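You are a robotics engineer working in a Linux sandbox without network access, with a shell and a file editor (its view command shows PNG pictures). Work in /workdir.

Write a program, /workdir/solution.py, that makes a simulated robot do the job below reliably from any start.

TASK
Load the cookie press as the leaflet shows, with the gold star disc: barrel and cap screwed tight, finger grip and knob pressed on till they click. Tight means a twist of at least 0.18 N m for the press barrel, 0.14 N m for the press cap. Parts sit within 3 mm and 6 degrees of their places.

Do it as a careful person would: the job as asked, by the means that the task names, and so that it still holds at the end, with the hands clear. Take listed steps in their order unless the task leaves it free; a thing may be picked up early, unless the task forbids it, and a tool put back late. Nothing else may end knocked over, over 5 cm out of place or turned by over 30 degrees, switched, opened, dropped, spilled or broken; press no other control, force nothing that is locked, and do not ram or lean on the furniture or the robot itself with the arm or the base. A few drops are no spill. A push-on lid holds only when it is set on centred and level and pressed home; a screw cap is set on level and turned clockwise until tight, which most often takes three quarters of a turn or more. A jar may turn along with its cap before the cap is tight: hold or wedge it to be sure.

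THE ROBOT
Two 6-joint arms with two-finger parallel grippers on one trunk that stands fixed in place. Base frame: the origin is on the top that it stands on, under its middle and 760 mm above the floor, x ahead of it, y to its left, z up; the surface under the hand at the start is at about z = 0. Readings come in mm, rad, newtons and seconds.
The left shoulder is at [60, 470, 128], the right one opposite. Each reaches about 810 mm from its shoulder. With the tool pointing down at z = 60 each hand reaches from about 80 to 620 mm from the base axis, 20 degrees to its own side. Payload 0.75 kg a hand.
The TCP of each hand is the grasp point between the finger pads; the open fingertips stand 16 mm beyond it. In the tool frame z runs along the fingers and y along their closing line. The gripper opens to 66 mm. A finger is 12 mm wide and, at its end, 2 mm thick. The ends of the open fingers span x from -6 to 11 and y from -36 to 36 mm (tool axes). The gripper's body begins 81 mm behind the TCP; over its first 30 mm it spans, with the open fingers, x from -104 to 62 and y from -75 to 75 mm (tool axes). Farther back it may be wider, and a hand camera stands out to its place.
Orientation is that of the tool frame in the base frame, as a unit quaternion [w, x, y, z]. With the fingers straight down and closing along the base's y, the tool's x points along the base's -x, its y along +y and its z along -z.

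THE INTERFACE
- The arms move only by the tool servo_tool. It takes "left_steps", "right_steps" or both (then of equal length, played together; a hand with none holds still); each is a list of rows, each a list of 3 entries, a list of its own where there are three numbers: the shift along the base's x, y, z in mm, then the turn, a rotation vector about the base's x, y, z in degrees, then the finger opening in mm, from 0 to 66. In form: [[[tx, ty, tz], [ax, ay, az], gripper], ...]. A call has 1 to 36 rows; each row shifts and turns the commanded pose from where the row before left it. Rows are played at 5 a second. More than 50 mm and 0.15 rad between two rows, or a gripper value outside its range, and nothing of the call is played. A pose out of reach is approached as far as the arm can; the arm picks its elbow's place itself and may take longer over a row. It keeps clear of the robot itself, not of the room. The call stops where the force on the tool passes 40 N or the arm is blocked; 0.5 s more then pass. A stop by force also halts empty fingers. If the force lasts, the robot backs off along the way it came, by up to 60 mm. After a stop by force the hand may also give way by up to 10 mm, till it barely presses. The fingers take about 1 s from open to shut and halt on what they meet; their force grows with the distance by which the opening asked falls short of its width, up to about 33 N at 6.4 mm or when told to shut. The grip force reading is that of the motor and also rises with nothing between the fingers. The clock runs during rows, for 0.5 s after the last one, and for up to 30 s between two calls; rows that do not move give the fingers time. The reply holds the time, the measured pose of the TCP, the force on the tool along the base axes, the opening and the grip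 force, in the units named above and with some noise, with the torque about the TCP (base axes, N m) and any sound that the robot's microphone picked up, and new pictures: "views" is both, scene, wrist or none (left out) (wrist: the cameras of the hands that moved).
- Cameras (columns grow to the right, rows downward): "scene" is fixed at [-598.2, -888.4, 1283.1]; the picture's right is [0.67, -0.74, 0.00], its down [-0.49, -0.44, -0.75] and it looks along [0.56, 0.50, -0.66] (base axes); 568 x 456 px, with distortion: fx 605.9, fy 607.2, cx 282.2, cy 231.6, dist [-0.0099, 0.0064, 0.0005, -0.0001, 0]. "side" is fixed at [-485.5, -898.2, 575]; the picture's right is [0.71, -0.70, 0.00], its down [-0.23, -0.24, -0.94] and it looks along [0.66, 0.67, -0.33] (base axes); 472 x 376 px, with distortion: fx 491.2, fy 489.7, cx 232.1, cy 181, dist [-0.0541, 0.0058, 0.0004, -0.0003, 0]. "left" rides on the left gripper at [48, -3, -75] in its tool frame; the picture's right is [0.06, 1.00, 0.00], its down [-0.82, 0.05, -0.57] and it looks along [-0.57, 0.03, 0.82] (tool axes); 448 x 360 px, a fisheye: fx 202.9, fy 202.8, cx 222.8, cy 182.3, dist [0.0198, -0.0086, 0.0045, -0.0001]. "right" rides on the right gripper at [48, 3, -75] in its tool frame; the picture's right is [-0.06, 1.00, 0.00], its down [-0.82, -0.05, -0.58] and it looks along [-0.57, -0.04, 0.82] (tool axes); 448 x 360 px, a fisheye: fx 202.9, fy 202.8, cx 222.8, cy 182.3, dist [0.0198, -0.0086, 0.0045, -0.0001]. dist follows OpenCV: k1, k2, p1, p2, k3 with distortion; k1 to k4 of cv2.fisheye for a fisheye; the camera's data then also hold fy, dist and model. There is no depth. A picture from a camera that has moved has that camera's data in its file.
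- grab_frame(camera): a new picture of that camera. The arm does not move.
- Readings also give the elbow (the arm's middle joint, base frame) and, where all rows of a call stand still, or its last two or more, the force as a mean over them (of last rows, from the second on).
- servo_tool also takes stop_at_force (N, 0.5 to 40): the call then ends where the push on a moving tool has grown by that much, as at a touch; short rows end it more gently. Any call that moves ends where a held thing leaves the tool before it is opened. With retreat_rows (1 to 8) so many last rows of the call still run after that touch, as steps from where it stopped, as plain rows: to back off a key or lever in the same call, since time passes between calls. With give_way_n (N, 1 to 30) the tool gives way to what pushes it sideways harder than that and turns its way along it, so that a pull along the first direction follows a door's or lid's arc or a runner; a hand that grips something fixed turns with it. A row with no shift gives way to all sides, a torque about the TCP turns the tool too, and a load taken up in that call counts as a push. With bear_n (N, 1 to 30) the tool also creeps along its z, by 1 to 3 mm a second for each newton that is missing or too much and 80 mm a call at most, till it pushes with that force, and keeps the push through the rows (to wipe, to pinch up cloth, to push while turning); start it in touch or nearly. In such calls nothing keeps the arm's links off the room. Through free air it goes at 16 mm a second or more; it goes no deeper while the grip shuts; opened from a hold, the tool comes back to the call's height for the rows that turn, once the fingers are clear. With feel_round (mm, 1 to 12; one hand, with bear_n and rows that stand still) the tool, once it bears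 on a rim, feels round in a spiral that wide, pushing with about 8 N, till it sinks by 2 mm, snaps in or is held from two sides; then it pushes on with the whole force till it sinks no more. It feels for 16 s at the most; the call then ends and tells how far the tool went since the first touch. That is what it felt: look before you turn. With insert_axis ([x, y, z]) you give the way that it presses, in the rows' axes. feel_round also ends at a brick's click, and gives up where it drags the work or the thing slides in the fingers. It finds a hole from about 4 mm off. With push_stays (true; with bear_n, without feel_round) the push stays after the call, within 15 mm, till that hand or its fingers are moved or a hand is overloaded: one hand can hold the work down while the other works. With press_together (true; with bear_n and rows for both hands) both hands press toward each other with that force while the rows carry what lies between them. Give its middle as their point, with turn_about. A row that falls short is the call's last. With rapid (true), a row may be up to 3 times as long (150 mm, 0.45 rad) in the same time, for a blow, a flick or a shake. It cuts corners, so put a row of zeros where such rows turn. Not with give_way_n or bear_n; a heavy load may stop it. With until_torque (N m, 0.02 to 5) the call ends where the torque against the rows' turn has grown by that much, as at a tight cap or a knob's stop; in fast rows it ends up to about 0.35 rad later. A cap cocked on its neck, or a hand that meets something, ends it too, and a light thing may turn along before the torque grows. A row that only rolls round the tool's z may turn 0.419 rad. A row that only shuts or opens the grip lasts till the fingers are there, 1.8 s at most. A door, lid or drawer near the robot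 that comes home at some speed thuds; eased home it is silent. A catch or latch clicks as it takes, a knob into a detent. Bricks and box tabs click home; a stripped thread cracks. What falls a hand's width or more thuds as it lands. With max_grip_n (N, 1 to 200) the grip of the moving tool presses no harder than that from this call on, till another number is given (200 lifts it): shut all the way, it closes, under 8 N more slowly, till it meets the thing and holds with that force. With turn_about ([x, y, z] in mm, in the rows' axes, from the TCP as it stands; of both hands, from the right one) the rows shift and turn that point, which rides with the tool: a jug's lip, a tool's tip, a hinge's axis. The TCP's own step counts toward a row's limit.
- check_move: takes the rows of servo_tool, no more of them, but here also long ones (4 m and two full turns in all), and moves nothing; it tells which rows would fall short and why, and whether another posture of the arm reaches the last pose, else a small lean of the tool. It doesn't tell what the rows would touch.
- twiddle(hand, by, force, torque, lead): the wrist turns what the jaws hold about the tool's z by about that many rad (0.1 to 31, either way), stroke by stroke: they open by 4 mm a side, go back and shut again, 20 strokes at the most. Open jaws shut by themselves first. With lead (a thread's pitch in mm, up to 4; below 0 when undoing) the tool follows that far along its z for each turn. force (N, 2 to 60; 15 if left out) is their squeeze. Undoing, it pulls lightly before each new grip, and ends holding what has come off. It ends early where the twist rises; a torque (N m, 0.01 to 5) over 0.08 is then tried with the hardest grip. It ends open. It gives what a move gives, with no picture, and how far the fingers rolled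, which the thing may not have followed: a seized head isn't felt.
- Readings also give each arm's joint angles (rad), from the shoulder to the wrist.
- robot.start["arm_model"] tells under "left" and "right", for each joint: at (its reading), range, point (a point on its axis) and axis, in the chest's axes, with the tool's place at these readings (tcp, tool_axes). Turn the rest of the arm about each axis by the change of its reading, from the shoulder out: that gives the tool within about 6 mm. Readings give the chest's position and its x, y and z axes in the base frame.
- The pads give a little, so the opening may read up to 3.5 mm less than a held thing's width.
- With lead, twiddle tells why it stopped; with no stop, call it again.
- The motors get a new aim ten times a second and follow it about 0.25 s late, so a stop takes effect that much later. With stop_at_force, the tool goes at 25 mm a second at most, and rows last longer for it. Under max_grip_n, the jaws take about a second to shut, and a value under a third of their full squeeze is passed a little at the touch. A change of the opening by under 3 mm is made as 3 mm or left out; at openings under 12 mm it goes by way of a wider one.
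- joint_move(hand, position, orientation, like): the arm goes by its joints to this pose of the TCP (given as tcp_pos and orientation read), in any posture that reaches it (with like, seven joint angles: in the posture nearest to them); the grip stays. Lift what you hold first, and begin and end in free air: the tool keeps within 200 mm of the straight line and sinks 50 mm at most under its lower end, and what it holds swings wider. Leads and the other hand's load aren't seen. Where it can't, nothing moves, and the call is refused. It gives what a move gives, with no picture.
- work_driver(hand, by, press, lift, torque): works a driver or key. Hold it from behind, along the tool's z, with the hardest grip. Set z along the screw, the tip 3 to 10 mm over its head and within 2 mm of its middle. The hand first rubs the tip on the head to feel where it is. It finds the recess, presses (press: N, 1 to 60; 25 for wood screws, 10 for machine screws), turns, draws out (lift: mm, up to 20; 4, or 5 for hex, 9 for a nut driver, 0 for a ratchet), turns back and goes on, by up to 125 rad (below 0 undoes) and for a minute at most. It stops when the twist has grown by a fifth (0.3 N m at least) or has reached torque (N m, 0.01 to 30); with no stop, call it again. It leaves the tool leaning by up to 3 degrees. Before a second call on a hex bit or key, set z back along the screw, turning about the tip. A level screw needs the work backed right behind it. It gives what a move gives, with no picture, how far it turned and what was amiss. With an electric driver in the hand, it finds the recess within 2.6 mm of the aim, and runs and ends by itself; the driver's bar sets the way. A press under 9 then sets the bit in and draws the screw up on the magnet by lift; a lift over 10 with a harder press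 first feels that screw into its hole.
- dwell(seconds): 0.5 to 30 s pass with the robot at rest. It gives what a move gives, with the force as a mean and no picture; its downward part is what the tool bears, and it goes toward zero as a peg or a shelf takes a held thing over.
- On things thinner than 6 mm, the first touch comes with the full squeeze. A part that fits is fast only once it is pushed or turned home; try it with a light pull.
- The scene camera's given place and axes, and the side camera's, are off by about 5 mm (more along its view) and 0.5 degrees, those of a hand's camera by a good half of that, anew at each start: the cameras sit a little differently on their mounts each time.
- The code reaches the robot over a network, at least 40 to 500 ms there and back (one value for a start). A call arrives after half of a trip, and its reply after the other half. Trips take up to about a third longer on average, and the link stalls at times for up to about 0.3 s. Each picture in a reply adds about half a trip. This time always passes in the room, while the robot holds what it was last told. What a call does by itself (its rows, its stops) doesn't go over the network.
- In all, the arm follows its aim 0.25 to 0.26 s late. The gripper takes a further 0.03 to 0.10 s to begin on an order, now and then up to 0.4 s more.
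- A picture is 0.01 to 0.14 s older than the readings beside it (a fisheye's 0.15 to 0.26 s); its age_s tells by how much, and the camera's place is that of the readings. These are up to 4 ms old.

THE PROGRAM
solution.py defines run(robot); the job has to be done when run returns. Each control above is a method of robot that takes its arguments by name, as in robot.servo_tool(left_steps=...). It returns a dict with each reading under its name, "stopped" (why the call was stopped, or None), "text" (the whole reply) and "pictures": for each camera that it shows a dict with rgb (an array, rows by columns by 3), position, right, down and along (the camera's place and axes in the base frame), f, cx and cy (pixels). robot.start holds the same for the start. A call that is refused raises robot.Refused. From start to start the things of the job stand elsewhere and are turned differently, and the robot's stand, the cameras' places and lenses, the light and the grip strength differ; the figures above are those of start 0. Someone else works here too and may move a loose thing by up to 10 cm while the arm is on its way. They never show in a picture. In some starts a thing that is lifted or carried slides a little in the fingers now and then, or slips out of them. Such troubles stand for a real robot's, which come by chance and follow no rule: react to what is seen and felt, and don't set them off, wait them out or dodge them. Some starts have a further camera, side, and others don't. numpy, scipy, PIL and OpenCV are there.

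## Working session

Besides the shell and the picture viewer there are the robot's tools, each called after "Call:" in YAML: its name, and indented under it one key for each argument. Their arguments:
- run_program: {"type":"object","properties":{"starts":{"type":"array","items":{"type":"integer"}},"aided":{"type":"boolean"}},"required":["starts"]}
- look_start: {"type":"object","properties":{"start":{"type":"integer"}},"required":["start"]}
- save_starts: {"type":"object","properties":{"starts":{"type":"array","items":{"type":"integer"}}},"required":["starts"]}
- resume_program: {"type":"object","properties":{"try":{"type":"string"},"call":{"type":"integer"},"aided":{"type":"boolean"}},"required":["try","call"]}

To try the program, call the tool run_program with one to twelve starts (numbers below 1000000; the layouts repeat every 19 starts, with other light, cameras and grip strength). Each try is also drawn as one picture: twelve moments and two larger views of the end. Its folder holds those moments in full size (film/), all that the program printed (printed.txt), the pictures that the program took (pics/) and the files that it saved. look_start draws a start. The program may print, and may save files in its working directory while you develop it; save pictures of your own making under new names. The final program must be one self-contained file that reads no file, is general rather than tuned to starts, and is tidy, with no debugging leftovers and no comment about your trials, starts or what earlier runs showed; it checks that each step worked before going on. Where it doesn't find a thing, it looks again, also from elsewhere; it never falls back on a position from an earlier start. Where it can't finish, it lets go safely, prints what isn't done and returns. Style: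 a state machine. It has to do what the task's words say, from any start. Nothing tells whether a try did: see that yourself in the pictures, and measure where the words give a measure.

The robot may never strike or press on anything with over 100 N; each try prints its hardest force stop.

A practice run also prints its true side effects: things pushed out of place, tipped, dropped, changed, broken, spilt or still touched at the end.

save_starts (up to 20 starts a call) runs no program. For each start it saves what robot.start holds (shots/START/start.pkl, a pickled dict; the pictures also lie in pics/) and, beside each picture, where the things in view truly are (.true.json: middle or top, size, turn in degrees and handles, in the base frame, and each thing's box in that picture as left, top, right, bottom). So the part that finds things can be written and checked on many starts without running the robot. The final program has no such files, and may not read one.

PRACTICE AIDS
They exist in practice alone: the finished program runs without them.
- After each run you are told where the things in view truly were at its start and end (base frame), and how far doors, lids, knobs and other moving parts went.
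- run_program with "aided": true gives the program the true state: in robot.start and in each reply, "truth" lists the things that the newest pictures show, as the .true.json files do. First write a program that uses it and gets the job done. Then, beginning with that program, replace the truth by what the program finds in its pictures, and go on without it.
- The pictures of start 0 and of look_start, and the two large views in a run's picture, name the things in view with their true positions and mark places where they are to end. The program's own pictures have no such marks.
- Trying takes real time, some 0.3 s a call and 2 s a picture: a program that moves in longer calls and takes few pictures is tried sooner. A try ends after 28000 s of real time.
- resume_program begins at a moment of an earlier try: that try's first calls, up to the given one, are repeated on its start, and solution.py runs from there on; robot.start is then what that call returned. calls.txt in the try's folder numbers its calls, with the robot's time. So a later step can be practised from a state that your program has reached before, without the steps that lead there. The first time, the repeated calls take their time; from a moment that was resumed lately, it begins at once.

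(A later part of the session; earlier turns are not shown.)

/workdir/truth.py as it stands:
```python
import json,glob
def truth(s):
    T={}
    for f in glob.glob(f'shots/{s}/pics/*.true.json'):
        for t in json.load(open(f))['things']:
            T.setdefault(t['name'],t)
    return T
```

View /workdir/v/a.png

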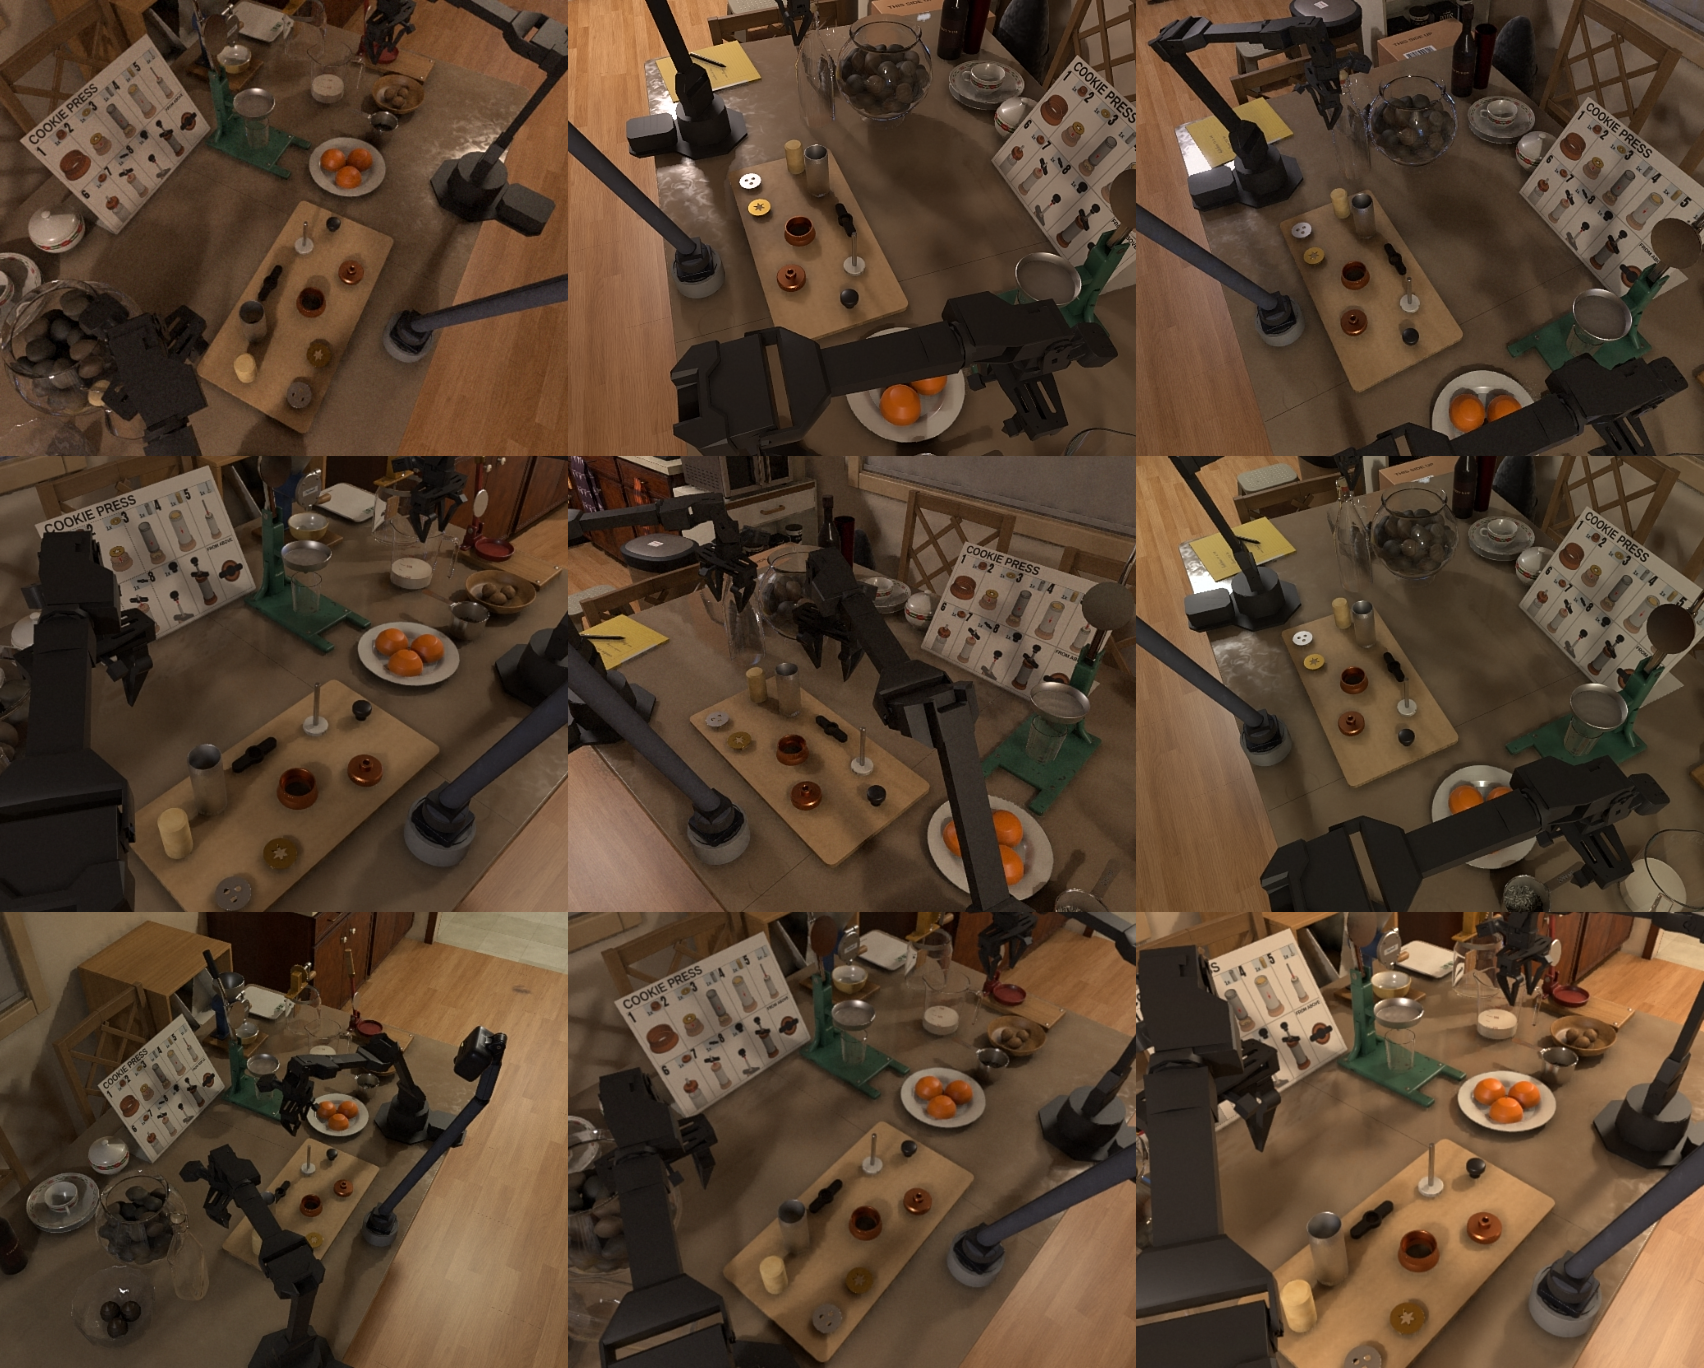

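View /workdir/v/b.png

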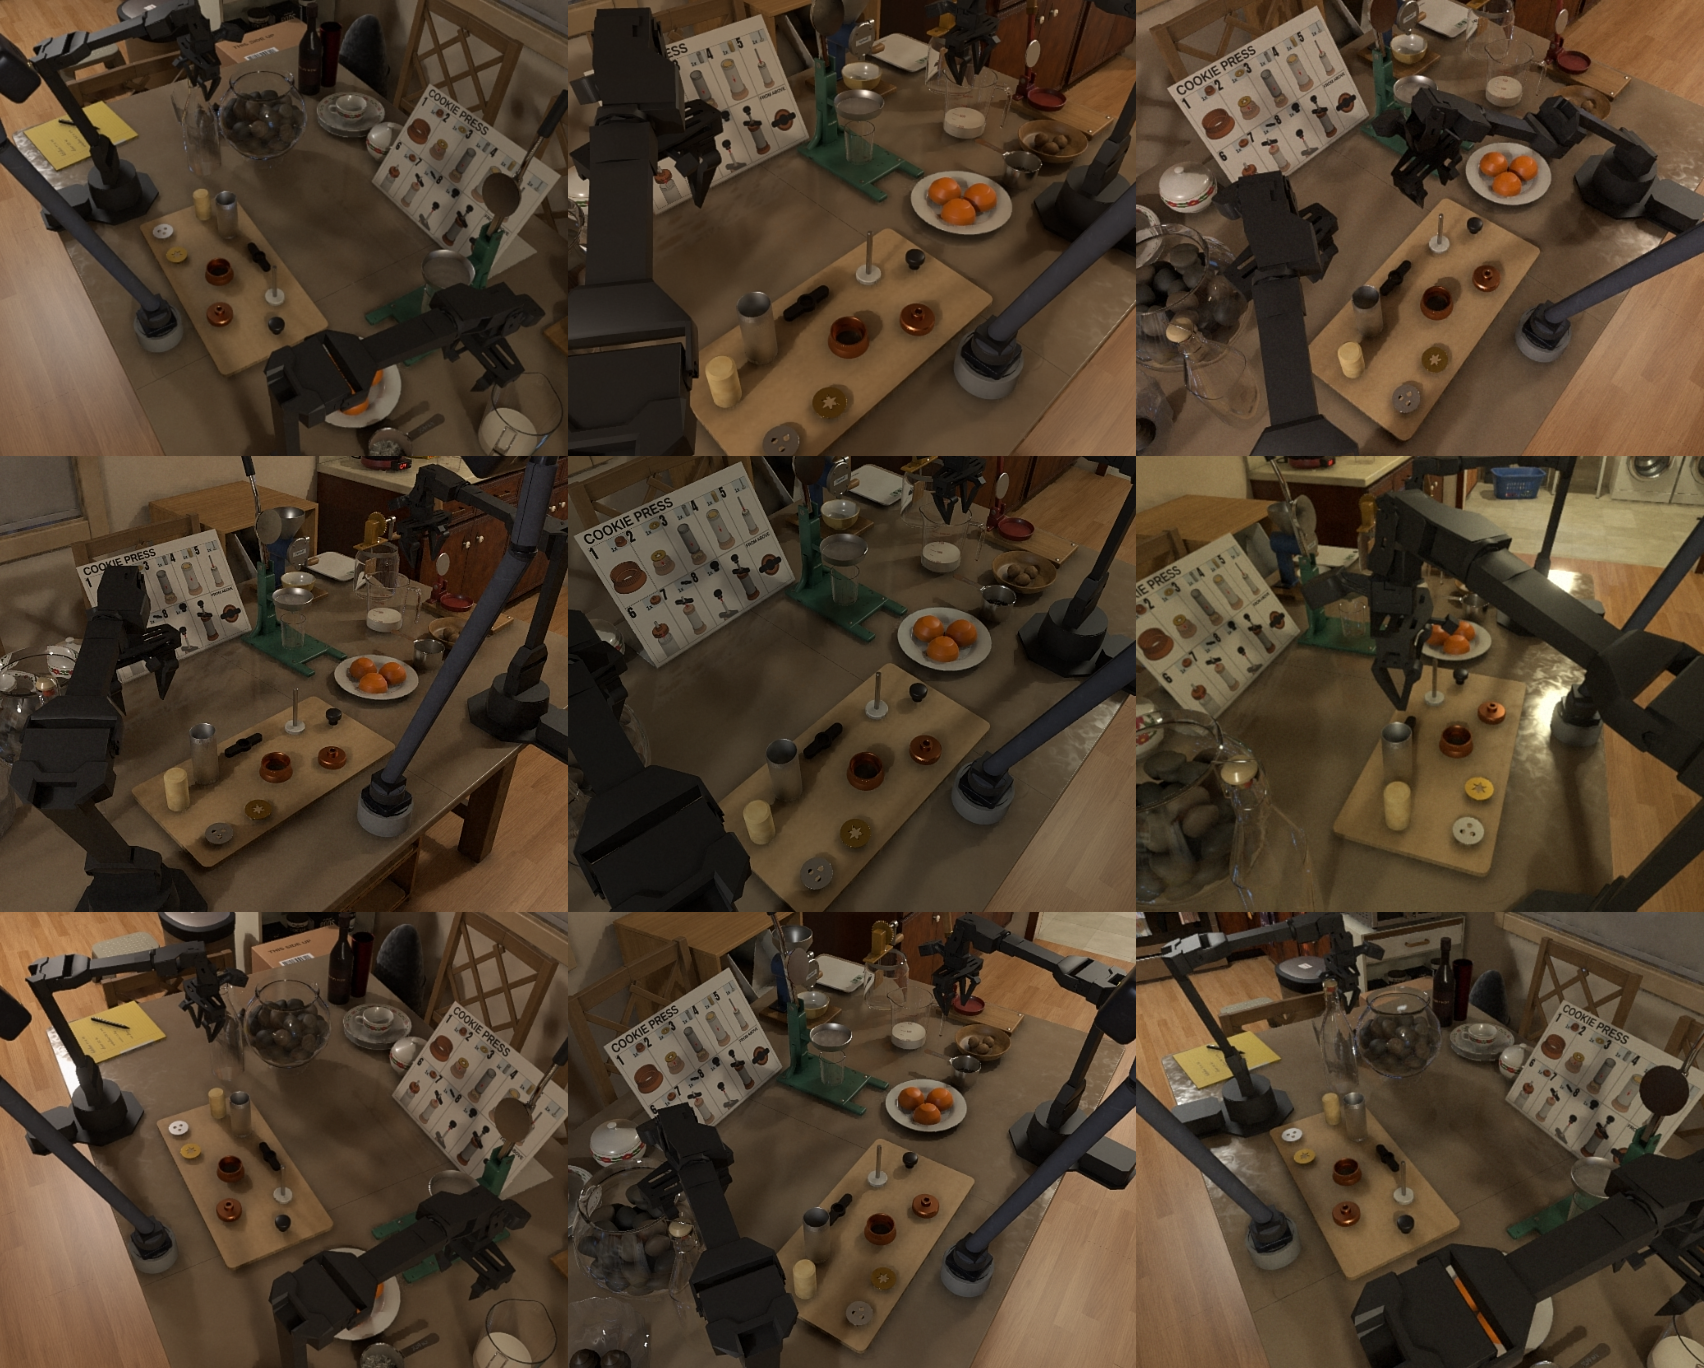

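```bash
cd /workdir; python3 -c "
from truth import *
import pickle, numpy as np
names=['star disc','clover disc','dough log','press plunger','press barrel','press cap','finger grip','plunger knob','baking board','glass water bottle','glass globe vase']
for s in range(19):
    T=truth(s)
    d=pickle.load(open(f'shots/{s}/start.pkl','rb'))
    f=np.array(T['cookie press foot']['centre'][:2]); a=np.radians(T['cookie press foot']['yaw']+90)
    R=np.array([[np.cos(a),np.sin(a)],[-np.sin(a),np.cos(a)]])
    print(s,f,round(np.degrees(a)),' '.join(str((R@(np.array(T[n]['centre'][:2])-f)).round().astype(int)) if n in T else '-' for n in names))
for s in range(19):
    T=truth(s)
    d=pickle.load(open(f'shots/{s}/start.pkl','rb'))
    b=T.get('bottle stopper',T.get('glass water bottle'))
    print(s,'L',d['left_tcp_pos'],d['left_orientation'],'R',d['right_tcp_pos'],'bottle',b and b['centre'],len(d['pictures']), d['pictures']['scene']['position'])
allnames=set()
for s in range(19): allnames|=set(truth(s))
print(allnames)
"
python3 -c "
import cv2,numpy as np,pickle
# rectify leaflet
def rect(s,pts,cam='scene'):
    im=cv2.imread(f'shots/{s}/pics/000_{cam}.png')
    H=cv2.getPerspectiveTransform(np.float32(pts),np.float32([[0,0],[1400,0],[1400,900],[0,900]]))
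    return cv2.warpPerspective(im,H,(1400,900),flags=cv2.INTER_CUBIC)
a=rect(14,[[8,70],[172,6],[228,128],[88,212]])
cv2.imwrite('v/a.png',np.clip(a*1.7,0,255).astype('uint8'))
"
```

```text
0 [212.  17.] -7 [-64 101] - [ 52 200] [  80 -125] [ 82 115] [ -50 -109] [106   0] [  39 -205] [20  0] [144 383] [316 349]
1 [211.  62.] 10 [-65 100] - [ 51 199] [  78 -126] [ 80 114] [ -51 -110] [104  -1] [  38 -206] - [162 365] -
2 [221.  48.] 4 [-66 100] - [ 49 200] [  79 -125] [ 79 115] [ -50 -111] [104   0] [  40 -205] - - -
3 [188.  47.] 5 [-64 100] - [ 52 199] [  79 -126] [ 81 114] [ -51 -110] [105  -1] [  38 -206] - [151 347] -
4 [202. 104.] 1 [-64 100] - [ 52 200] [  79 -125] [ 81 115] [ -51 -110] [105  -1] [  38 -206] - [150 356] -
5 [222.  36.] -10 [-64 100] [-64 190] [ 51 200] [  80 -125] [ 80 115] [ -50 -110] [106  -1] [  39 -205] [20  0] [136 377] [307 346]
6 [222.  95.] 6 [-65 100] - [ 50 200] [  80 -125] [ 80 115] [ -50 -109] [106   0] [  40 -204] - [149 354] -
7 [209.  10.] -6 [-65 101] [-64 190] [ 51 199] [  79 -125] [ 81 114] [ -51 -110] [105  -1] [  39 -205] [20  0] [148 386] -
8 [188. 112.] 11 [-65 100] - [ 50 200] [  80 -124] [ 80 115] [ -50 -110] [105   0] [  40 -205] - [185 431] [331 318]
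9 [223.  71.] -2 [-66 100] - [ 49 201] [  81 -124] [ 79 116] [ -49 -110] [105   1] [  42 -205] - - -
10 [180.  79.] 0 [-65 100] - [ 50 200] [  80 -125] [ 80 115] [ -50 -110] [105   0] [  40 -205] - [138 394] -
11 [190. 114.] -3 [-66 100] - [ 49 200] [  80 -125] [ 79 115] [ -50 -111] [104   0] [  41 -205] - - -
12 [200.  79.] 3 [-66 100] - [ 49 200] [  81 -124] [ 79 115] [ -49 -111] [105   0] [  41 -205] [20  0] [168 367] -
13 [212.  99.] 6 [-65  99] [-65 190] [ 50 200] [  79 -126] [ 80 114] [ -51 -110] [104  -1] [  39 -205] - [141 354] -
14 [179.  99.] -1 [-65 100] - [ 51 200] [  80 -126] [ 81 114] [ -50 -110] [105   0] [  40 -205] - [144 389] -
15 [240.  93.] -9 [-64 100] - [ 51 200] [  80 -125] [ 81 115] [ -50 -110] [105  -1] [  40 -205] - - -
16 [250. 108.] -6 [-64 101] [-63 190] [ 51 199] [  80 -125] [ 81 115] [ -51 -110] [106   0] [  39 -205] - [148 364] -
17 [190.  40.] 10 [-65 100] - [ 50 199] [  79 -126] [ 80 115] [ -50 -110] [105   0] [  40 -205] - [152 358] [322 319]
18 [198. 115.] 3 [-65 101] - [ 51 201] [  80 -125] [ 80 115] [ -51 -109] [105   0] [  39 -204] - [142 353] [312 314]
0 L [403.1, 391.8, 257.8] [-0.008, -0.002, 1.0, 0.003] R [287.9, -12.5, 224.2] bottle [402.0, 380.0, 305.0] 4 [-598.2 -888.4 1283.1]
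1 L [252.9, 375.3, 279.6] [-0.005, 0.0, 1.0, 0.003] R [396.3, -470.5, 274.6] bottle [307.0, 450.0, 305.0] 4 [ 24.4 399.1 931.7]
2 L [293.1, 298.4, 341.1] [-0.006, 0.0, 1.0, 0.003] R [395.3, -471.1, 203.3] bottle [354.0, 442.0, 305.0] 4 [ 139.3 -682.   879.1]
3 L [248.8, 336.2, 260.1] [-0.005, 0.001, 1.0, 0.003] R [395.8, -470.6, 203.2] bottle [308.0, 406.0, 305.0] 4 [  89.8 -557.3  932. ]
4 L [306.9, 326.5, 285.4] [-0.005, 0.0, 1.0, 0.002] R [394.9, -470.6, 203.1] bottle [346.0, 463.0, 305.0] 4 [-191.1  497.5  753.3]
5 L [310.8, 279.8, 248.6] [-0.005, 0.001, 1.0, 0.004] R [287.3, -25.4, 224.9] bottle [421.0, 384.0, 305.0] 4 [-258.9 -482.   719.1]
6 L [347.4, 476.1, 311.1] [-0.007, 0.003, 1.0, 0.001] R [395.4, -469.5, 203.5] bottle [333.0, 463.0, 305.0] 4 [ 119.7 -595.1  872. ]
7 L [312.4, 278.0, 252.3] [-0.005, 0.0, 1.0, 0.004] R [283.7, -54.2, 272.0] bottle [396.0, 378.0, 305.0] 4 [-177.4 1039.6 1428.8]
8 L [296.3, 389.2, 272.4] [-0.006, 0.0, 1.0, 0.003] R [396.1, -469.6, 266.9] bottle [287.0, 570.0, 135.0] 4 [-167.6  445.7  846.2]
9 L [304.9, 287.2, 344.2] [-0.005, 0.001, 1.0, 0.005] R [395.1, -470.9, 202.7] bottle [367.0, 417.0, 305.0] 4 [-122.6  495.5  745.8]
10 L [294.7, 376.0, 318.5] [-0.009, 0.003, 1.0, 0.005] R [395.1, -470.8, 202.6] bottle [318.0, 473.0, 305.0] 4 [-142.8 -806.8 1098.3]
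11 L [283.0, 309.1, 352.9] [-0.004, 0.0, 1.0, 0.004] R [395.1, -470.0, 203.3] bottle None 4 [-192.1  518.5  749.8]
12 L [277.3, 312.8, 310.6] [-0.006, 0.001, 1.0, 0.003] R [289.2, 2.3, 224.3] bottle [349.0, 454.0, 305.0] 4 [-76.8 474.8 916.8]
13 L [229.0, 351.0, 283.4] [-0.004, -0.001, 1.0, 0.004] R [396.6, -469.5, 278.9] bottle [315.0, 466.0, 305.0] 4 [-547.8  623.8  822.6]
14 L [375.1, 422.8, 281.2] [-0.007, 0.002, 1.0, 0.0] R [395.2, -470.6, 203.5] bottle [330.0, 485.0, 305.0] 4 [-129.2  499.2  800.6]
15 L [298.8, 293.0, 306.6] [-0.005, 0.001, 1.0, 0.005] R [395.1, -469.9, 202.8] bottle [440.0, 458.0, 305.0] 4 [223.6 734.5 637.3]
16 L [332.8, 349.8, 250.6] [-0.006, 0.001, 1.0, 0.003] R [395.1, -469.0, 203.1] bottle [435.0, 455.0, 305.0] 4 [-159.1 -775.7 1128. ]
17 L [332.1, 360.5, 252.0] [0.0, -0.002, 1.0, -0.001] R [395.9, -470.5, 247.5] bottle [278.0, 419.0, 305.0] 4 [-288.8  667.9 1018.8]
18 L [346.6, 458.8, 259.6] [-0.007, 0.003, 1.0, 0.001] R [395.7, -470.6, 253.8] bottle [321.0, 475.0, 305.0] 4 [ -12.3 -623.3  781.9]
{'baking board', 'bottle stopper', 'clover disc', 'fruit plate', 'orange half', 'glass globe vase', 'finger grip', 'walnut', 'wire bail', 'star disc', 'cup of rice', 'press barrel', 'cream jug', 'glass water bottle', 'plunger knob', 'cookie press foot', 'press plunger', 'beach stone', 'juice glass', 'dough log', 'press cap', 'pine cone', 'cut glass bowl'}
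```

View /workdir/v/a.png

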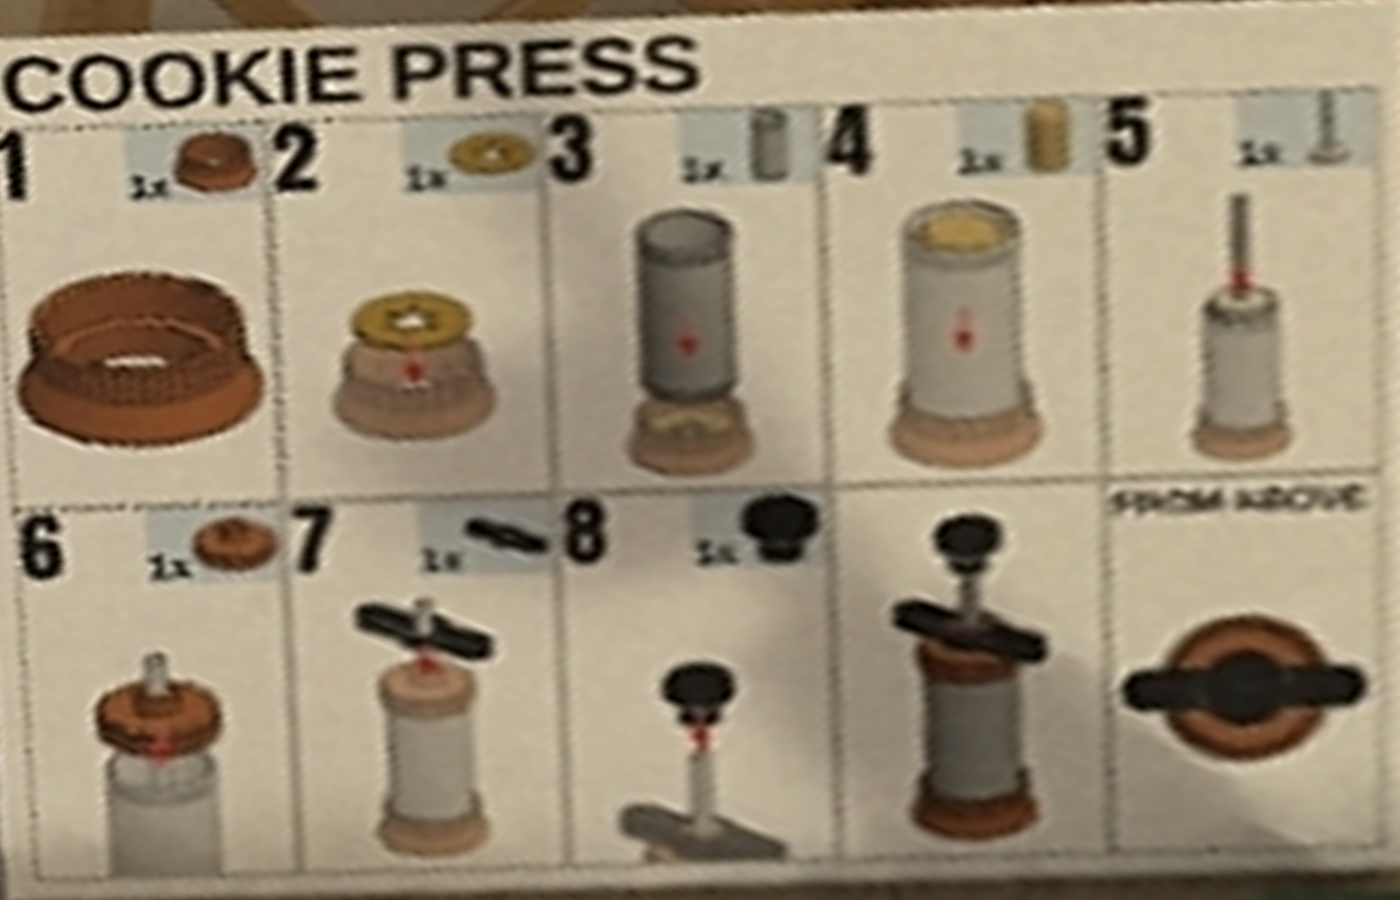

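```bash
cd /workdir; mkdir -p dev; cat > dev/base0.py <<'E'
import numpy as np, pickle, cv2
from scipy.spatial.transform import Rotation as Rot
def q2R(q): return Rot.from_quat([q[1],q[2],q[3],q[0]]).as_matrix()
R0=np.diag([-1.,1,-1])
def Rz(a): return Rot.from_euler('z',a,degrees=True).as_matrix()
def tool(yaw=0,lean=0,az=0):
    a=np.radians(az)
    return Rot.from_rotvec(np.radians(lean)*np.array([np.sin(a),-np.cos(a),0])).as_matrix()@Rz(yaw)@R0
class Dev:
    def __init__(s,robot):
        s.r=robot; s.last=robot.start; s.log=[('start',{},robot.start)]
        s.cmd={h:[np.array(robot.start[h+'_tcp_pos'],float),q2R(robot.start[h+'_orientation'])] for h in('left','right')}
        s.g={'left':66,'right':66}
    def call(s,name,**k):
        r=getattr(s.r,name)(**k); s.log.append((name,k,r))
        if 'left_tcp_pos' in r: s.last=r
        return r
    def pose(s,h): return np.array(s.last[h+'_tcp_pos'],float),q2R(s.last[h+'_orientation'])
    def move(s,h,p,R=None,g=None,step=30,hold=1,**k):
        p0,R1=s.cmd[h]; p=np.array(p,float)
        if R is None: R=R1
        if g is not None: s.g[h]=g
        rv=Rot.from_matrix(R@R1.T).as_rotvec(degrees=True)
        n=int(max(1,np.ceil(np.linalg.norm(p-p0)/step),np.ceil(np.linalg.norm(rv)/8)))
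        rows=[[((p-p0)/n).tolist(),(rv/n).tolist(),s.g[h]]]*n+[[[0,0,0],[0,0,0],s.g[h]]]*hold
        r=s.call('servo_tool',**{h+'_steps':rows},**k)
        s.cmd[h]=[p,R]
        pm,Rm=s.pose(h)
        print(h,'cmd',p.round(1),'err',(pm-p).round(1),Rot.from_matrix(Rm@R.T).as_rotvec(degrees=True).round(1),'F',r[h+'_ft_force'],'t',r['time'],r['stopped'])
        return r
    def save(s): pickle.dump(s.log,open('log.pkl','wb'))
E
cat > dev/e1.py <<'E'
def run(robot):
    import os
    print(os.getcwd(), os.path.exists('/workdir/dev/base0.py'))
    d=Dev(robot)
    try:
        T={t['name']:t for t in robot.start['truth']}
        f=np.array(T['cookie press foot']['centre'])
        p=d.cmd['left'][0].copy(); p[2]=380
        r=d.move('left',p,tool())
        print(r['text']); print(list(r))
        p=d.cmd['right'][0].copy(); p[2]=330
        d.move('right',p,tool())
        d.move('right',[250,-300,330],tool())
        d.move('left',[220,250,380],tool())
        for p,yaw,lean,az in [([220,150,300],0,0,0),([220,50,280],0,0,0),([200,50,220],0,0,0),([200,150,220],0,0,0),([250,150,220],-45,0,0),([250,100,200],-90,0,0),([220,50,200],-135,0,0),([220,50,200],-60,20,-70),([220,50,200],45,0,0),([220,100,200],0,0,0)]:
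            d.move('left',p,tool(yaw,lean,az),hold=2)
            r=d.call('grab_frame',camera='left')
        print(r['text'])
        for n,h in [('cookie press foot',90),('star disc',70),('dough log',130),('press barrel',170),('finger grip',70),('press cap',90)]:
            c=np.array(T[n]['centre'])
            p=d.cmd['left'][0].copy(); p[2]=180
            d.move('left',p,tool())
            d.move('left',[c[0],c[1],180],tool())
            d.move('left',[c[0],c[1],h],tool(),hold=2)
            d.call('grab_frame',camera='left')
        p=d.cmd['left'][0].copy(); p[2]=180
        d.move('left',p,tool())
        for dx in [1,1,1,1,1,-1,-1,-1,-1,-1]:
            d.move('left',d.cmd['left'][0]+[dx*2,dx*2,dx*2],tool())
        r=d.call('check_move',right_steps=[[[0,400,-200],[0,0,0],66]])
        print(r)
    finally:
        d.save()
E
cat dev/base0.py dev/e1.py > solution.py
```

```text
(no output)
```

Call:
run_program:
  starts: [0]
  aided: true

```text
start 0: the program ran to its end; ended at 73 s after 60 calls; force stops 0; side effects: none; picture: runs/002_start0/film.png
truly, at the start (base frame, mm): cookie press foot middle [212.0, 17.0, 26.0], turned -97.0 degrees; star disc middle [161.0, 125.0, 21.0], turned -97.0 degrees; dough log middle [288.0, 209.0, 51.0], turned -97.0 degrees; press plunger middle [276.0, -117.0, 66.0], turned -97.0 degrees; press barrel middle [307.0, 121.0, 70.0], turned -97.0 degrees; press cap middle [149.0, -85.0, 26.0], turned -97.0 degrees; finger grip middle [317.0, 4.0, 18.0], turned -97.0 degrees; plunger knob middle [226.0, -191.0, 28.0], turned -97.0 degrees; wire bail middle [402.0, 380.0, 299.0], turned to 0.0 degrees (shut 0.0, open 115.0); bottle stopper middle [402.0, 380.0, 305.0], turned 15.0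 degrees; glass water bottle middle [402.0, 380.0, 153.0], turned 15.0 degrees; beach stone middle [584.0, 394.0, 149.0], turned -57.0 degrees; baking board middle [232.0, 15.0, 10.0], turned -97.0 degrees; glass globe vase middle [568.0, 325.0, 122.0], turned -5.0 degrees; beach stone middle [620.0, 366.0, 152.0], turned -174.0 degrees; pine cone middle [498.0, 519.0, 40.0], turned -5.0 degrees
truly, at the end (base frame, mm): cookie press foot middle [212.0, 17.0, 26.0], turned -97.0 degrees; star disc middle [161.0, 125.0, 21.0], turned -97.0 degrees; dough log middle [288.0, 209.0, 51.0], turned -97.0 degrees; press plunger middle [276.0, -117.0, 66.0], turned -97.0 degrees; press barrel middle [307.0, 121.0, 70.0], turned -97.0 degrees; press cap middle [149.0, -85.0, 26.0], turned -97.0 degrees; finger grip middle [317.0, 4.0, 18.0], turned -97.0 degrees; plunger knob middle [226.0, -191.0, 28.0], turned -97.0 degrees; baking board middle [232.0, 15.0, 10.0], turned -97.0 degrees; orange half middle [260.0, -350.0, 28.0], turned -5.0 degrees; orange half middle [317.0, -390.0, 28.0], turned -5.0 degrees; orange half middle [253.0, -419.0, 28.0], turned -5.0 degrees; fruit plate middle [276.0, -386.0, 11.0], turned -5.0 degrees; clover disc middle [172.0, 214.0, 21.0], turned -97.0 degrees; cup of rice middle [271.0, -557.0, 26.0], turned -5.0 degrees; juice glass middle [541.0, -371.0, 54.0], turned -95.0 degrees
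truly, parts that move: wire bail turns from 0 (shut) to 115 (open) degrees: 0 at the start, 0 to 0 on the way, 0 at the end
0.0 rad; no clear posture reaches the last pose from here)', 'right hand would fall short': 'row 1 (row 1: the arm would meet the other arm; short by 255.0 mm and 0.0 rad; no clear posture reaches the last pose from here)', 'truth': [{'name': 'cookie press foot', 'centre': [212.0, 17.0, 26.0], 'size': [68.0, 68.0, 27.0], 'yaw': -97.0, 'tilt': 0, 'foot_top_z': [12.0, 39.0]}, {'name': 'star disc', 'centre': [161.0, 125.0, 21.0], 'size': [49.0, 49.0, 2.0], 'yaw': -97.0, 'tilt': 0, 'foot_top_z': [20.0, 22.0]}, {'name': 'dough log', 'centre': [288.0, 209.0, 51.0], 'size': [42.0, 42.0, 78.0], 'yaw': -97.0, 'tilt': 0, 'foot_top_z': [12.0, 90.0]}, {'name': 'press plunger', 'centre': [276.0, -117.0, 66.0], 'size': [45.0, 45.0, 108.0], 'yaw': -97.0, 'tilt': 0, 'foot_top_z': [12.0, 120.0]}, {'name': 'press barrel', 'centre': [307.0, 121.0, 70.0], 'size': [51.0, 51.0, 115.0], 'yaw': -97.0, 'tilt': 0, 'foot_top_z': [12.0, 127.0]}, {'name': 'press cap', 'centre': [149.0, -85.0, 26.0], 'size': [58.0, 58.0, 28.0], 'yaw': -97.0, 'tilt': 0, 'foot_top_z': [12.0, 40.0]}, {'name': 'finger grip', 'centre': [317.0, 4.0, 18.0], 'size': [96.0, 33.0, 11.0], 'yaw': -97.0, 'tilt': 0, 'foot_top_z': [12.0, 23.0]}, {'name': 'plunger knob', 'centre': [226.0, -191.0, 28.0], 'size': [36.0, 36.0, 32.0], 'yaw': -97.0, 'tilt': 0, 'foot_top_z': [12.0, 44.0]}, {'name': 'baking board', 'centre': [232.0, 15.0, 10.0], 'size': [500.0, 260.0, 20.0], 'yaw': -97.0, 'tilt': 0, 'foot_top_z': [0.0, 20.0]}, {'name': 'orange half', 'centre': [260.0, -350.0, 28.0], 'size': [72.0, 72.0, 35.0], 'yaw': -5.0, 'tilt': 9, 'foot_top_z': [3.0, 53.0]}, {'name': 'orange half', 'centre': [317.0, -390.0, 28.0],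 'size': [72.0, 72.0, 35.0], 'yaw': -5.0, 'tilt': 9, 'foot_top_z': [5.0, 51.0]}, {'name': 'orange half', 'centre': [253.0, -419.0, 28.0], 'size': [72.0, 72.0, 35.0], 'yaw': -5.0, 'tilt': 9, 'foot_top_z': [3.0, 53.0]}, {'name': 'fruit plate', 'centre': [276.0, -386.0, 11.0], 'size': [210.0, 210.0, 22.0], 'yaw': -5.0, 'tilt': 0, 'foot_top_z': [0.0, 22.0]}, {'name': 'clover disc', 'centre': [172.0, 214.0, 21.0], 'size': [49.0, 49.0, 2.0], 'yaw': -97.0, 'tilt': 0, 'foot_top_z': [20.0, 22.0]}, {'name': 'cup of rice', 'centre': [271.0, -557.0, 26.0], 'size': [165.0, 78.0, 52.0], 'yaw': -5.0, 'tilt': 0, 'foot_top_z': [0.0, 52.0], 'handles': [[319.0, -561.0, 50.0]]}, {'name': 'juice glass', 'centre': [541.0, -371.0, 54.0], 'size': [68.0, 66.0, 80.0], 'yaw': -95.0, 'tilt': 0, 'foot_top_z': [14.0, 94.0]}], 'pictures': {}}
```

```bash
cd /workdir; ls runs/002_start0 runs/002_start0/pics | head -30; cut -c1-260 runs/002_start0/printed.txt | head -120; head -8 runs/002_start0/calls.txt | cut -c1-200
```

```text
runs/002_start0:
calls.txt
film
film.png
log.pkl
pics
printed.txt
solution.py

runs/002_start0/pics:
000_left.json
000_left.png
000_right.json
000_right.png
000_scene.json
000_scene.png
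000_side.json
000_side.png
007_left.json
007_left.png
010_left.json
010_left.png
012_left.json
012_left.png
014_left.json
014_left.png
017_left.json
017_left.png
019_left.json
019_left.png
/workdir/runs/002_start0 True
left cmd [403.1 391.8 380. ] err [ 1.  -0.2  0.4] [0.1 0.2 0. ] F [-6.9, 1.2, -6.0] t 1.8 None
time: 1.8
left_tcp_pos: [404.1, 391.6, 380.4]
left_orientation: [-0.002, 0.0, 1.0, 0.001]
left_ft_force: [-6.9, 1.2, -6.0]
left_wrist_torque: [0.01, -0.09, 0.0]
left_gripper_width: 65.9
left_gripper_force: 0.0
left_joint angles: [0.225, 0.145, 0.0, 0.846, -0.002, 2.154, 0.222]
left_elbow: [159.9, 447.2, 416.2]
right_tcp_pos: [287.9, -12.5, 223.3]
right_orientation: [-0.005, -0.003, 1.0, -0.007]
right_ft_force: [1.9, 6.0, 3.7]
right_wrist_torque: [-0.13, 0.07, 0.02]
right_gripper_width: 65.9
right_gripper_force: 0.0
right_joint angles: [1.107, 0.653, 0.0, 0.604, 0.003, 1.904, 1.101]
right_elbow: [163.1, -265.0, 330.0]
left joints allow a turn about the tool's z of: [3.142, -2.793]
chest position: [0.0, -0.0, 128.2]
chest axes: [[1.0, 0.0, 0.0], [0.0, 1.0, 0.0], [0.0, 0.0, 1.0]]
['stopped', 'text', 'time', 'left_tcp_pos', 'left_orientation', 'left_ft_force', 'left_wrist_torque', 'left_gripper_width', 'left_gripper_force', 'left_joint angles', 'left_elbow', 'right_tcp_pos', 'right_orientation', 'right_ft_force', 'right_wrist_torque', '
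right cmd [287.9 -12.5 330. ] err [ -0.7  -1.6 -76.3] [-0.3  0.3  0.5] F [-1.8, -3.0, -0.4] t 2.9 None
right cmd [ 250. -300.  330.] err [  1.1   0.5 -75.7] [-0.1  0.5  0.3] F [2.7, 2.9, 0.7] t 5.9 None
left cmd [220. 250. 380.] err [ 2.  -4.1  0.6] [ 0.7 -0.1  0. ] F [3.1, -4.2, 5.5] t 8.3 None
left cmd [220. 150. 300.] err [-1.2  1.   3.5] [ 0.1 -0.5 -0.1] F [-0.1, 0.6, 1.9] t 10.3 None
left cmd [220.  50. 280.] err [-0.2  1.  -1.9] [ 0.7 -0.3 -0.1] F [-2.6, 7.4, -4.7] t 12.3 None
left cmd [200.  50. 220.] err [-0.2 -2.1 -7.1] [ 1.6 -0.1 -0.1] F [2.9, -7.7, 2.8] t 14.1 None
left cmd [200. 150. 220.] err [ 1.5 -3.1 -2.2] [ 1.1 -0.2  0. ] F [2.5, -6.7, 2.6] t 16.1 None
left cmd [250. 150. 220.] err [-2.1  1.8 -0.9] [-0.  -0.1 -0. ] F [-2.7, 4.3, -3.3] t 18.4 None
left cmd [250. 100. 200.] err [-0.3  3.3 -1.9] [0.3 0.6 0.3] F [-2.5, 6.3, -2.4] t 20.8 None
left cmd [220.  50. 200.] err [ 0.   3.5 -1.9] [0.4 0.8 0.4] F [-2.2, 6.0, -2.4] t 23.2 None
left cmd [220.  50. 200.] err [ 1.2 -0.1 -6.6] [ 0.6  0.4 -0.4] F [3.3, -6.6, 1.0] t 26.3 None
left cmd [220.  50. 200.] err [-0.9  2.3 -1.5] [ 1.7 -0.4 -0.4] F [-1.9, 4.9, -1.2] t 30.3 None
left cmd [220. 100. 200.] err [-0.1 -1.  -5.8] [ 1.3 -0.3  0. ] F [3.1, -5.9, 1.6] t 32.6 None
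taken
left cmd [220. 100. 180.] err [-0.5 -0.9 -2.3] [ 0.9 -0.5  0. ] F [2.6, -3.9, 1.8] t 33.8 None
left cmd [212.  17. 180.] err [-1.9  2.3 -2.6] [ 0.7 -0.5 -0.1] F [-1.8, 8.1, -3.2] t 35.2 None
left cmd [212.  17.  90.] err [-1.8  0.3  3.9] [ 0.2 -0.7  0. ] F [0.3, -1.1, 2.5] t 36.8 None
left cmd [212.  17. 180.] err [ -2.1   0.7 -14.9] [ 2.1 -0.1  0.1] F [-0.1, -0.4, -3.4] t 38.4 None
left cmd [161. 125. 180.] err [ 0.9 -1.1 -2.6] [ 1.  -0.5  0. ] F [2.4, -6.5, 1.1] t 40.0 None
left cmd [161. 125.  70.] err [-1.3  0.7  4.9] [ 0.  -0.8  0. ] F [0.6, -1.7, 2.9] t 41.8 None
left cmd [161. 125. 180.] err [-1.8  2.6 -7.8] [ 1.7 -0.3  0. ] F [0.4, -0.3, -3.7] t 43.6 None
left cmd [288. 209. 180.] err [-0.9  2.7 -1.4] [ 0.8 -0.2  0. ] F [-2.5, 2.5, -1.6] t 45.6 None
left cmd [288. 209. 130.] err [1.  0.7 4.4] [ 0.1 -0.8 -0.1] F [0.5, -1.4, 1.9] t 47.0 None
left cmd [288. 209. 180.] err [-1.3  2.9 -8.4] [1.3 0.2 0. ] F [-0.2, -0.1, -3.1] t 48.3 None
left cmd [307. 121. 180.] err [-1.7  3.4 -1.3] [ 0.6 -0.3  0. ] F [-3.8, 5.7, -2.4] t 49.9 None
left cmd [307. 121. 170.] err [-0.4  1.4  4.8] [ 0.1 -0.8  0. ] F [1.0, -1.7, 2.5] t 51.2 None
left cmd [307. 121. 180.] err [-2.   3.6 -2.8] [ 0.8 -0.3  0. ] F [-3.4, 4.2, -2.0] t 52.4 None
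left cmd [317.   4. 180.] err [ 1.3  1.9 -3.7] [ 0.7 -0.5 -0.1] F [-6.3, 9.2, -2.9] t 54.0 None
left cmd [317.   4.  70.] err [-1.   3.5 -8.6] [ 1.1 -0.1  0. ] F [3.3, -6.2, 0.6] t 55.8 None
left cmd [317.   4. 180.] err [-1.2  2.4 -2.7] [ 0.7 -0.3  0. ] F [-5.6, 10.3, -3.6] t 57.5 None
left cmd [149. -85. 180.] err [28.5 18.  -4.1] [ 0.9 -0.6 -0.2] F [-1.1, 5.5, -1.1] t 59.4 None
left cmd [149. -85.  90.] err [ 29.2  17.9 -15.6] [ 2.1 -0.3 -0.1] F [3.5, -13.1, 0.1] t 61.2 None
left cmd [149. -85. 180.] err [28.7 18.4 -4.1] [ 0.8 -0.6  0. ] F [-1.0, 6.7, -2.0] t 62.7 None
left cmd [151. -83. 182.] err [ 29.3  17.3 -11.3] [ 1.5 -0.5  0. ] F [1.4, -6.9, 1.2] t 63.7 None
left cmd [153. -81. 184.] err [ 28.3  16.6 -13.1] [ 1.8 -0.3  0. ] F [-2.0, 2.9, -2.5] t 64.7 None
left cmd [155. -79. 186.] err [ 28.9  16.6 -16.4] [ 2.1 -0.5  0. ] F [3.3, -10.4, 1.6] t 65.7 None
left cmd [157. -77. 188.] err [ 29.4  16.2 -18.1] [ 2.3 -0.3  0.1] F [-0.2, -1.9, -2.3] t 66.7 None
left cmd [159. -75. 190.] err [ 29.3  15.8 -16.1] [ 1.9 -0.3  0.1] F [1.9, -11.7, 2.1] t 67.7 None
left cmd [157. -77. 188.] err [ 31.4  17.8 -14.2] [ 1.9 -0.3  0.1] F [0.8, -1.1, -0.8] t 68.7 None
left cmd [155. -79. 186.] err [ 30.8  18.2 -12. ] [ 1.8 -0.5  0. ] F [1.0, -1.4, -1.0] t 69.7 None
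left cmd [153. -81. 184.] err [30.5 18.5 -2.1] [ 0.8 -0.6  0. ] F [-0.8, 4.3, -0.4] t 70.7 None
left cmd [151. -83. 182.] err [30.  18.6 -2.7] [ 0.8 -0.6 -0.1] F [0.0, 7.2, -2.1] t 71.7 None
left cmd [149. -85. 180.] err [30.1 18.8 -3.1] [ 0.8 -0.7 -0.1] F [-1.3, 7.8, -2.1] t 72.7 None
{'stopped': None, 'text': 'right hand would fall short: row 1 (row 1: the arm would meet the other arm; short by 255.0 mm and 0.0 rad; no clear posture reaches the last pose from here)', 'right hand would fall short': 'row 1 (row 1: the arm would meet the othe
1 1.8 s servo_tool
2 2.9 s servo_tool
3 5.9 s servo_tool
4 8.3 s servo_tool
5 10.3 s servo_tool
6 10.4 s grab_frame
7 12.3 s servo_tool
8 12.4 s grab_frame
```

```bash
cd /workdir; cat > mont.py <<'E'
import sys,cv2,numpy as np
def mont(ims,cols,out,s=1.0):
    h=max(i.shape[0] for i in ims); w=max(i.shape[1] for i in ims)
    ims=[cv2.copyMakeBorder(i,0,h-i.shape[0],0,w-i.shape[1],cv2.BORDER_CONSTANT) for i in ims]
    while len(ims)%cols: ims.append(np.zeros_like(ims[0]))
    m=np.vstack([np.hstack(ims[i:i+cols]) for i in range(0,len(ims),cols)])
    if s!=1: m=cv2.resize(m,None,fx=s,fy=s,interpolation=cv2.INTER_CUBIC if s>1 else cv2.INTER_AREA)
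    cv2.imwrite(out,m)
if __name__=='__main__':
    out,cols,s=sys.argv[1],int(sys.argv[2]),float(sys.argv[3])
    ims=[]
    for f in sys.argv[4:]:
        i=cv2.imread(f); cv2.putText(i,f.split('/')[-1][:-4],(2,12),0,0.45,(0,255,0),1); ims.append(i)
    mont(ims,cols,out,s)
E
F=(runs/002_start0/pics/0[0-9][0-9]_left.png); python3 mont.py v/a.png 4 1 ${F[@]:1:10}; python3 mont.py v/b.png 3 1.5 ${F[@]:11:6}
```

```text
(no output)
```

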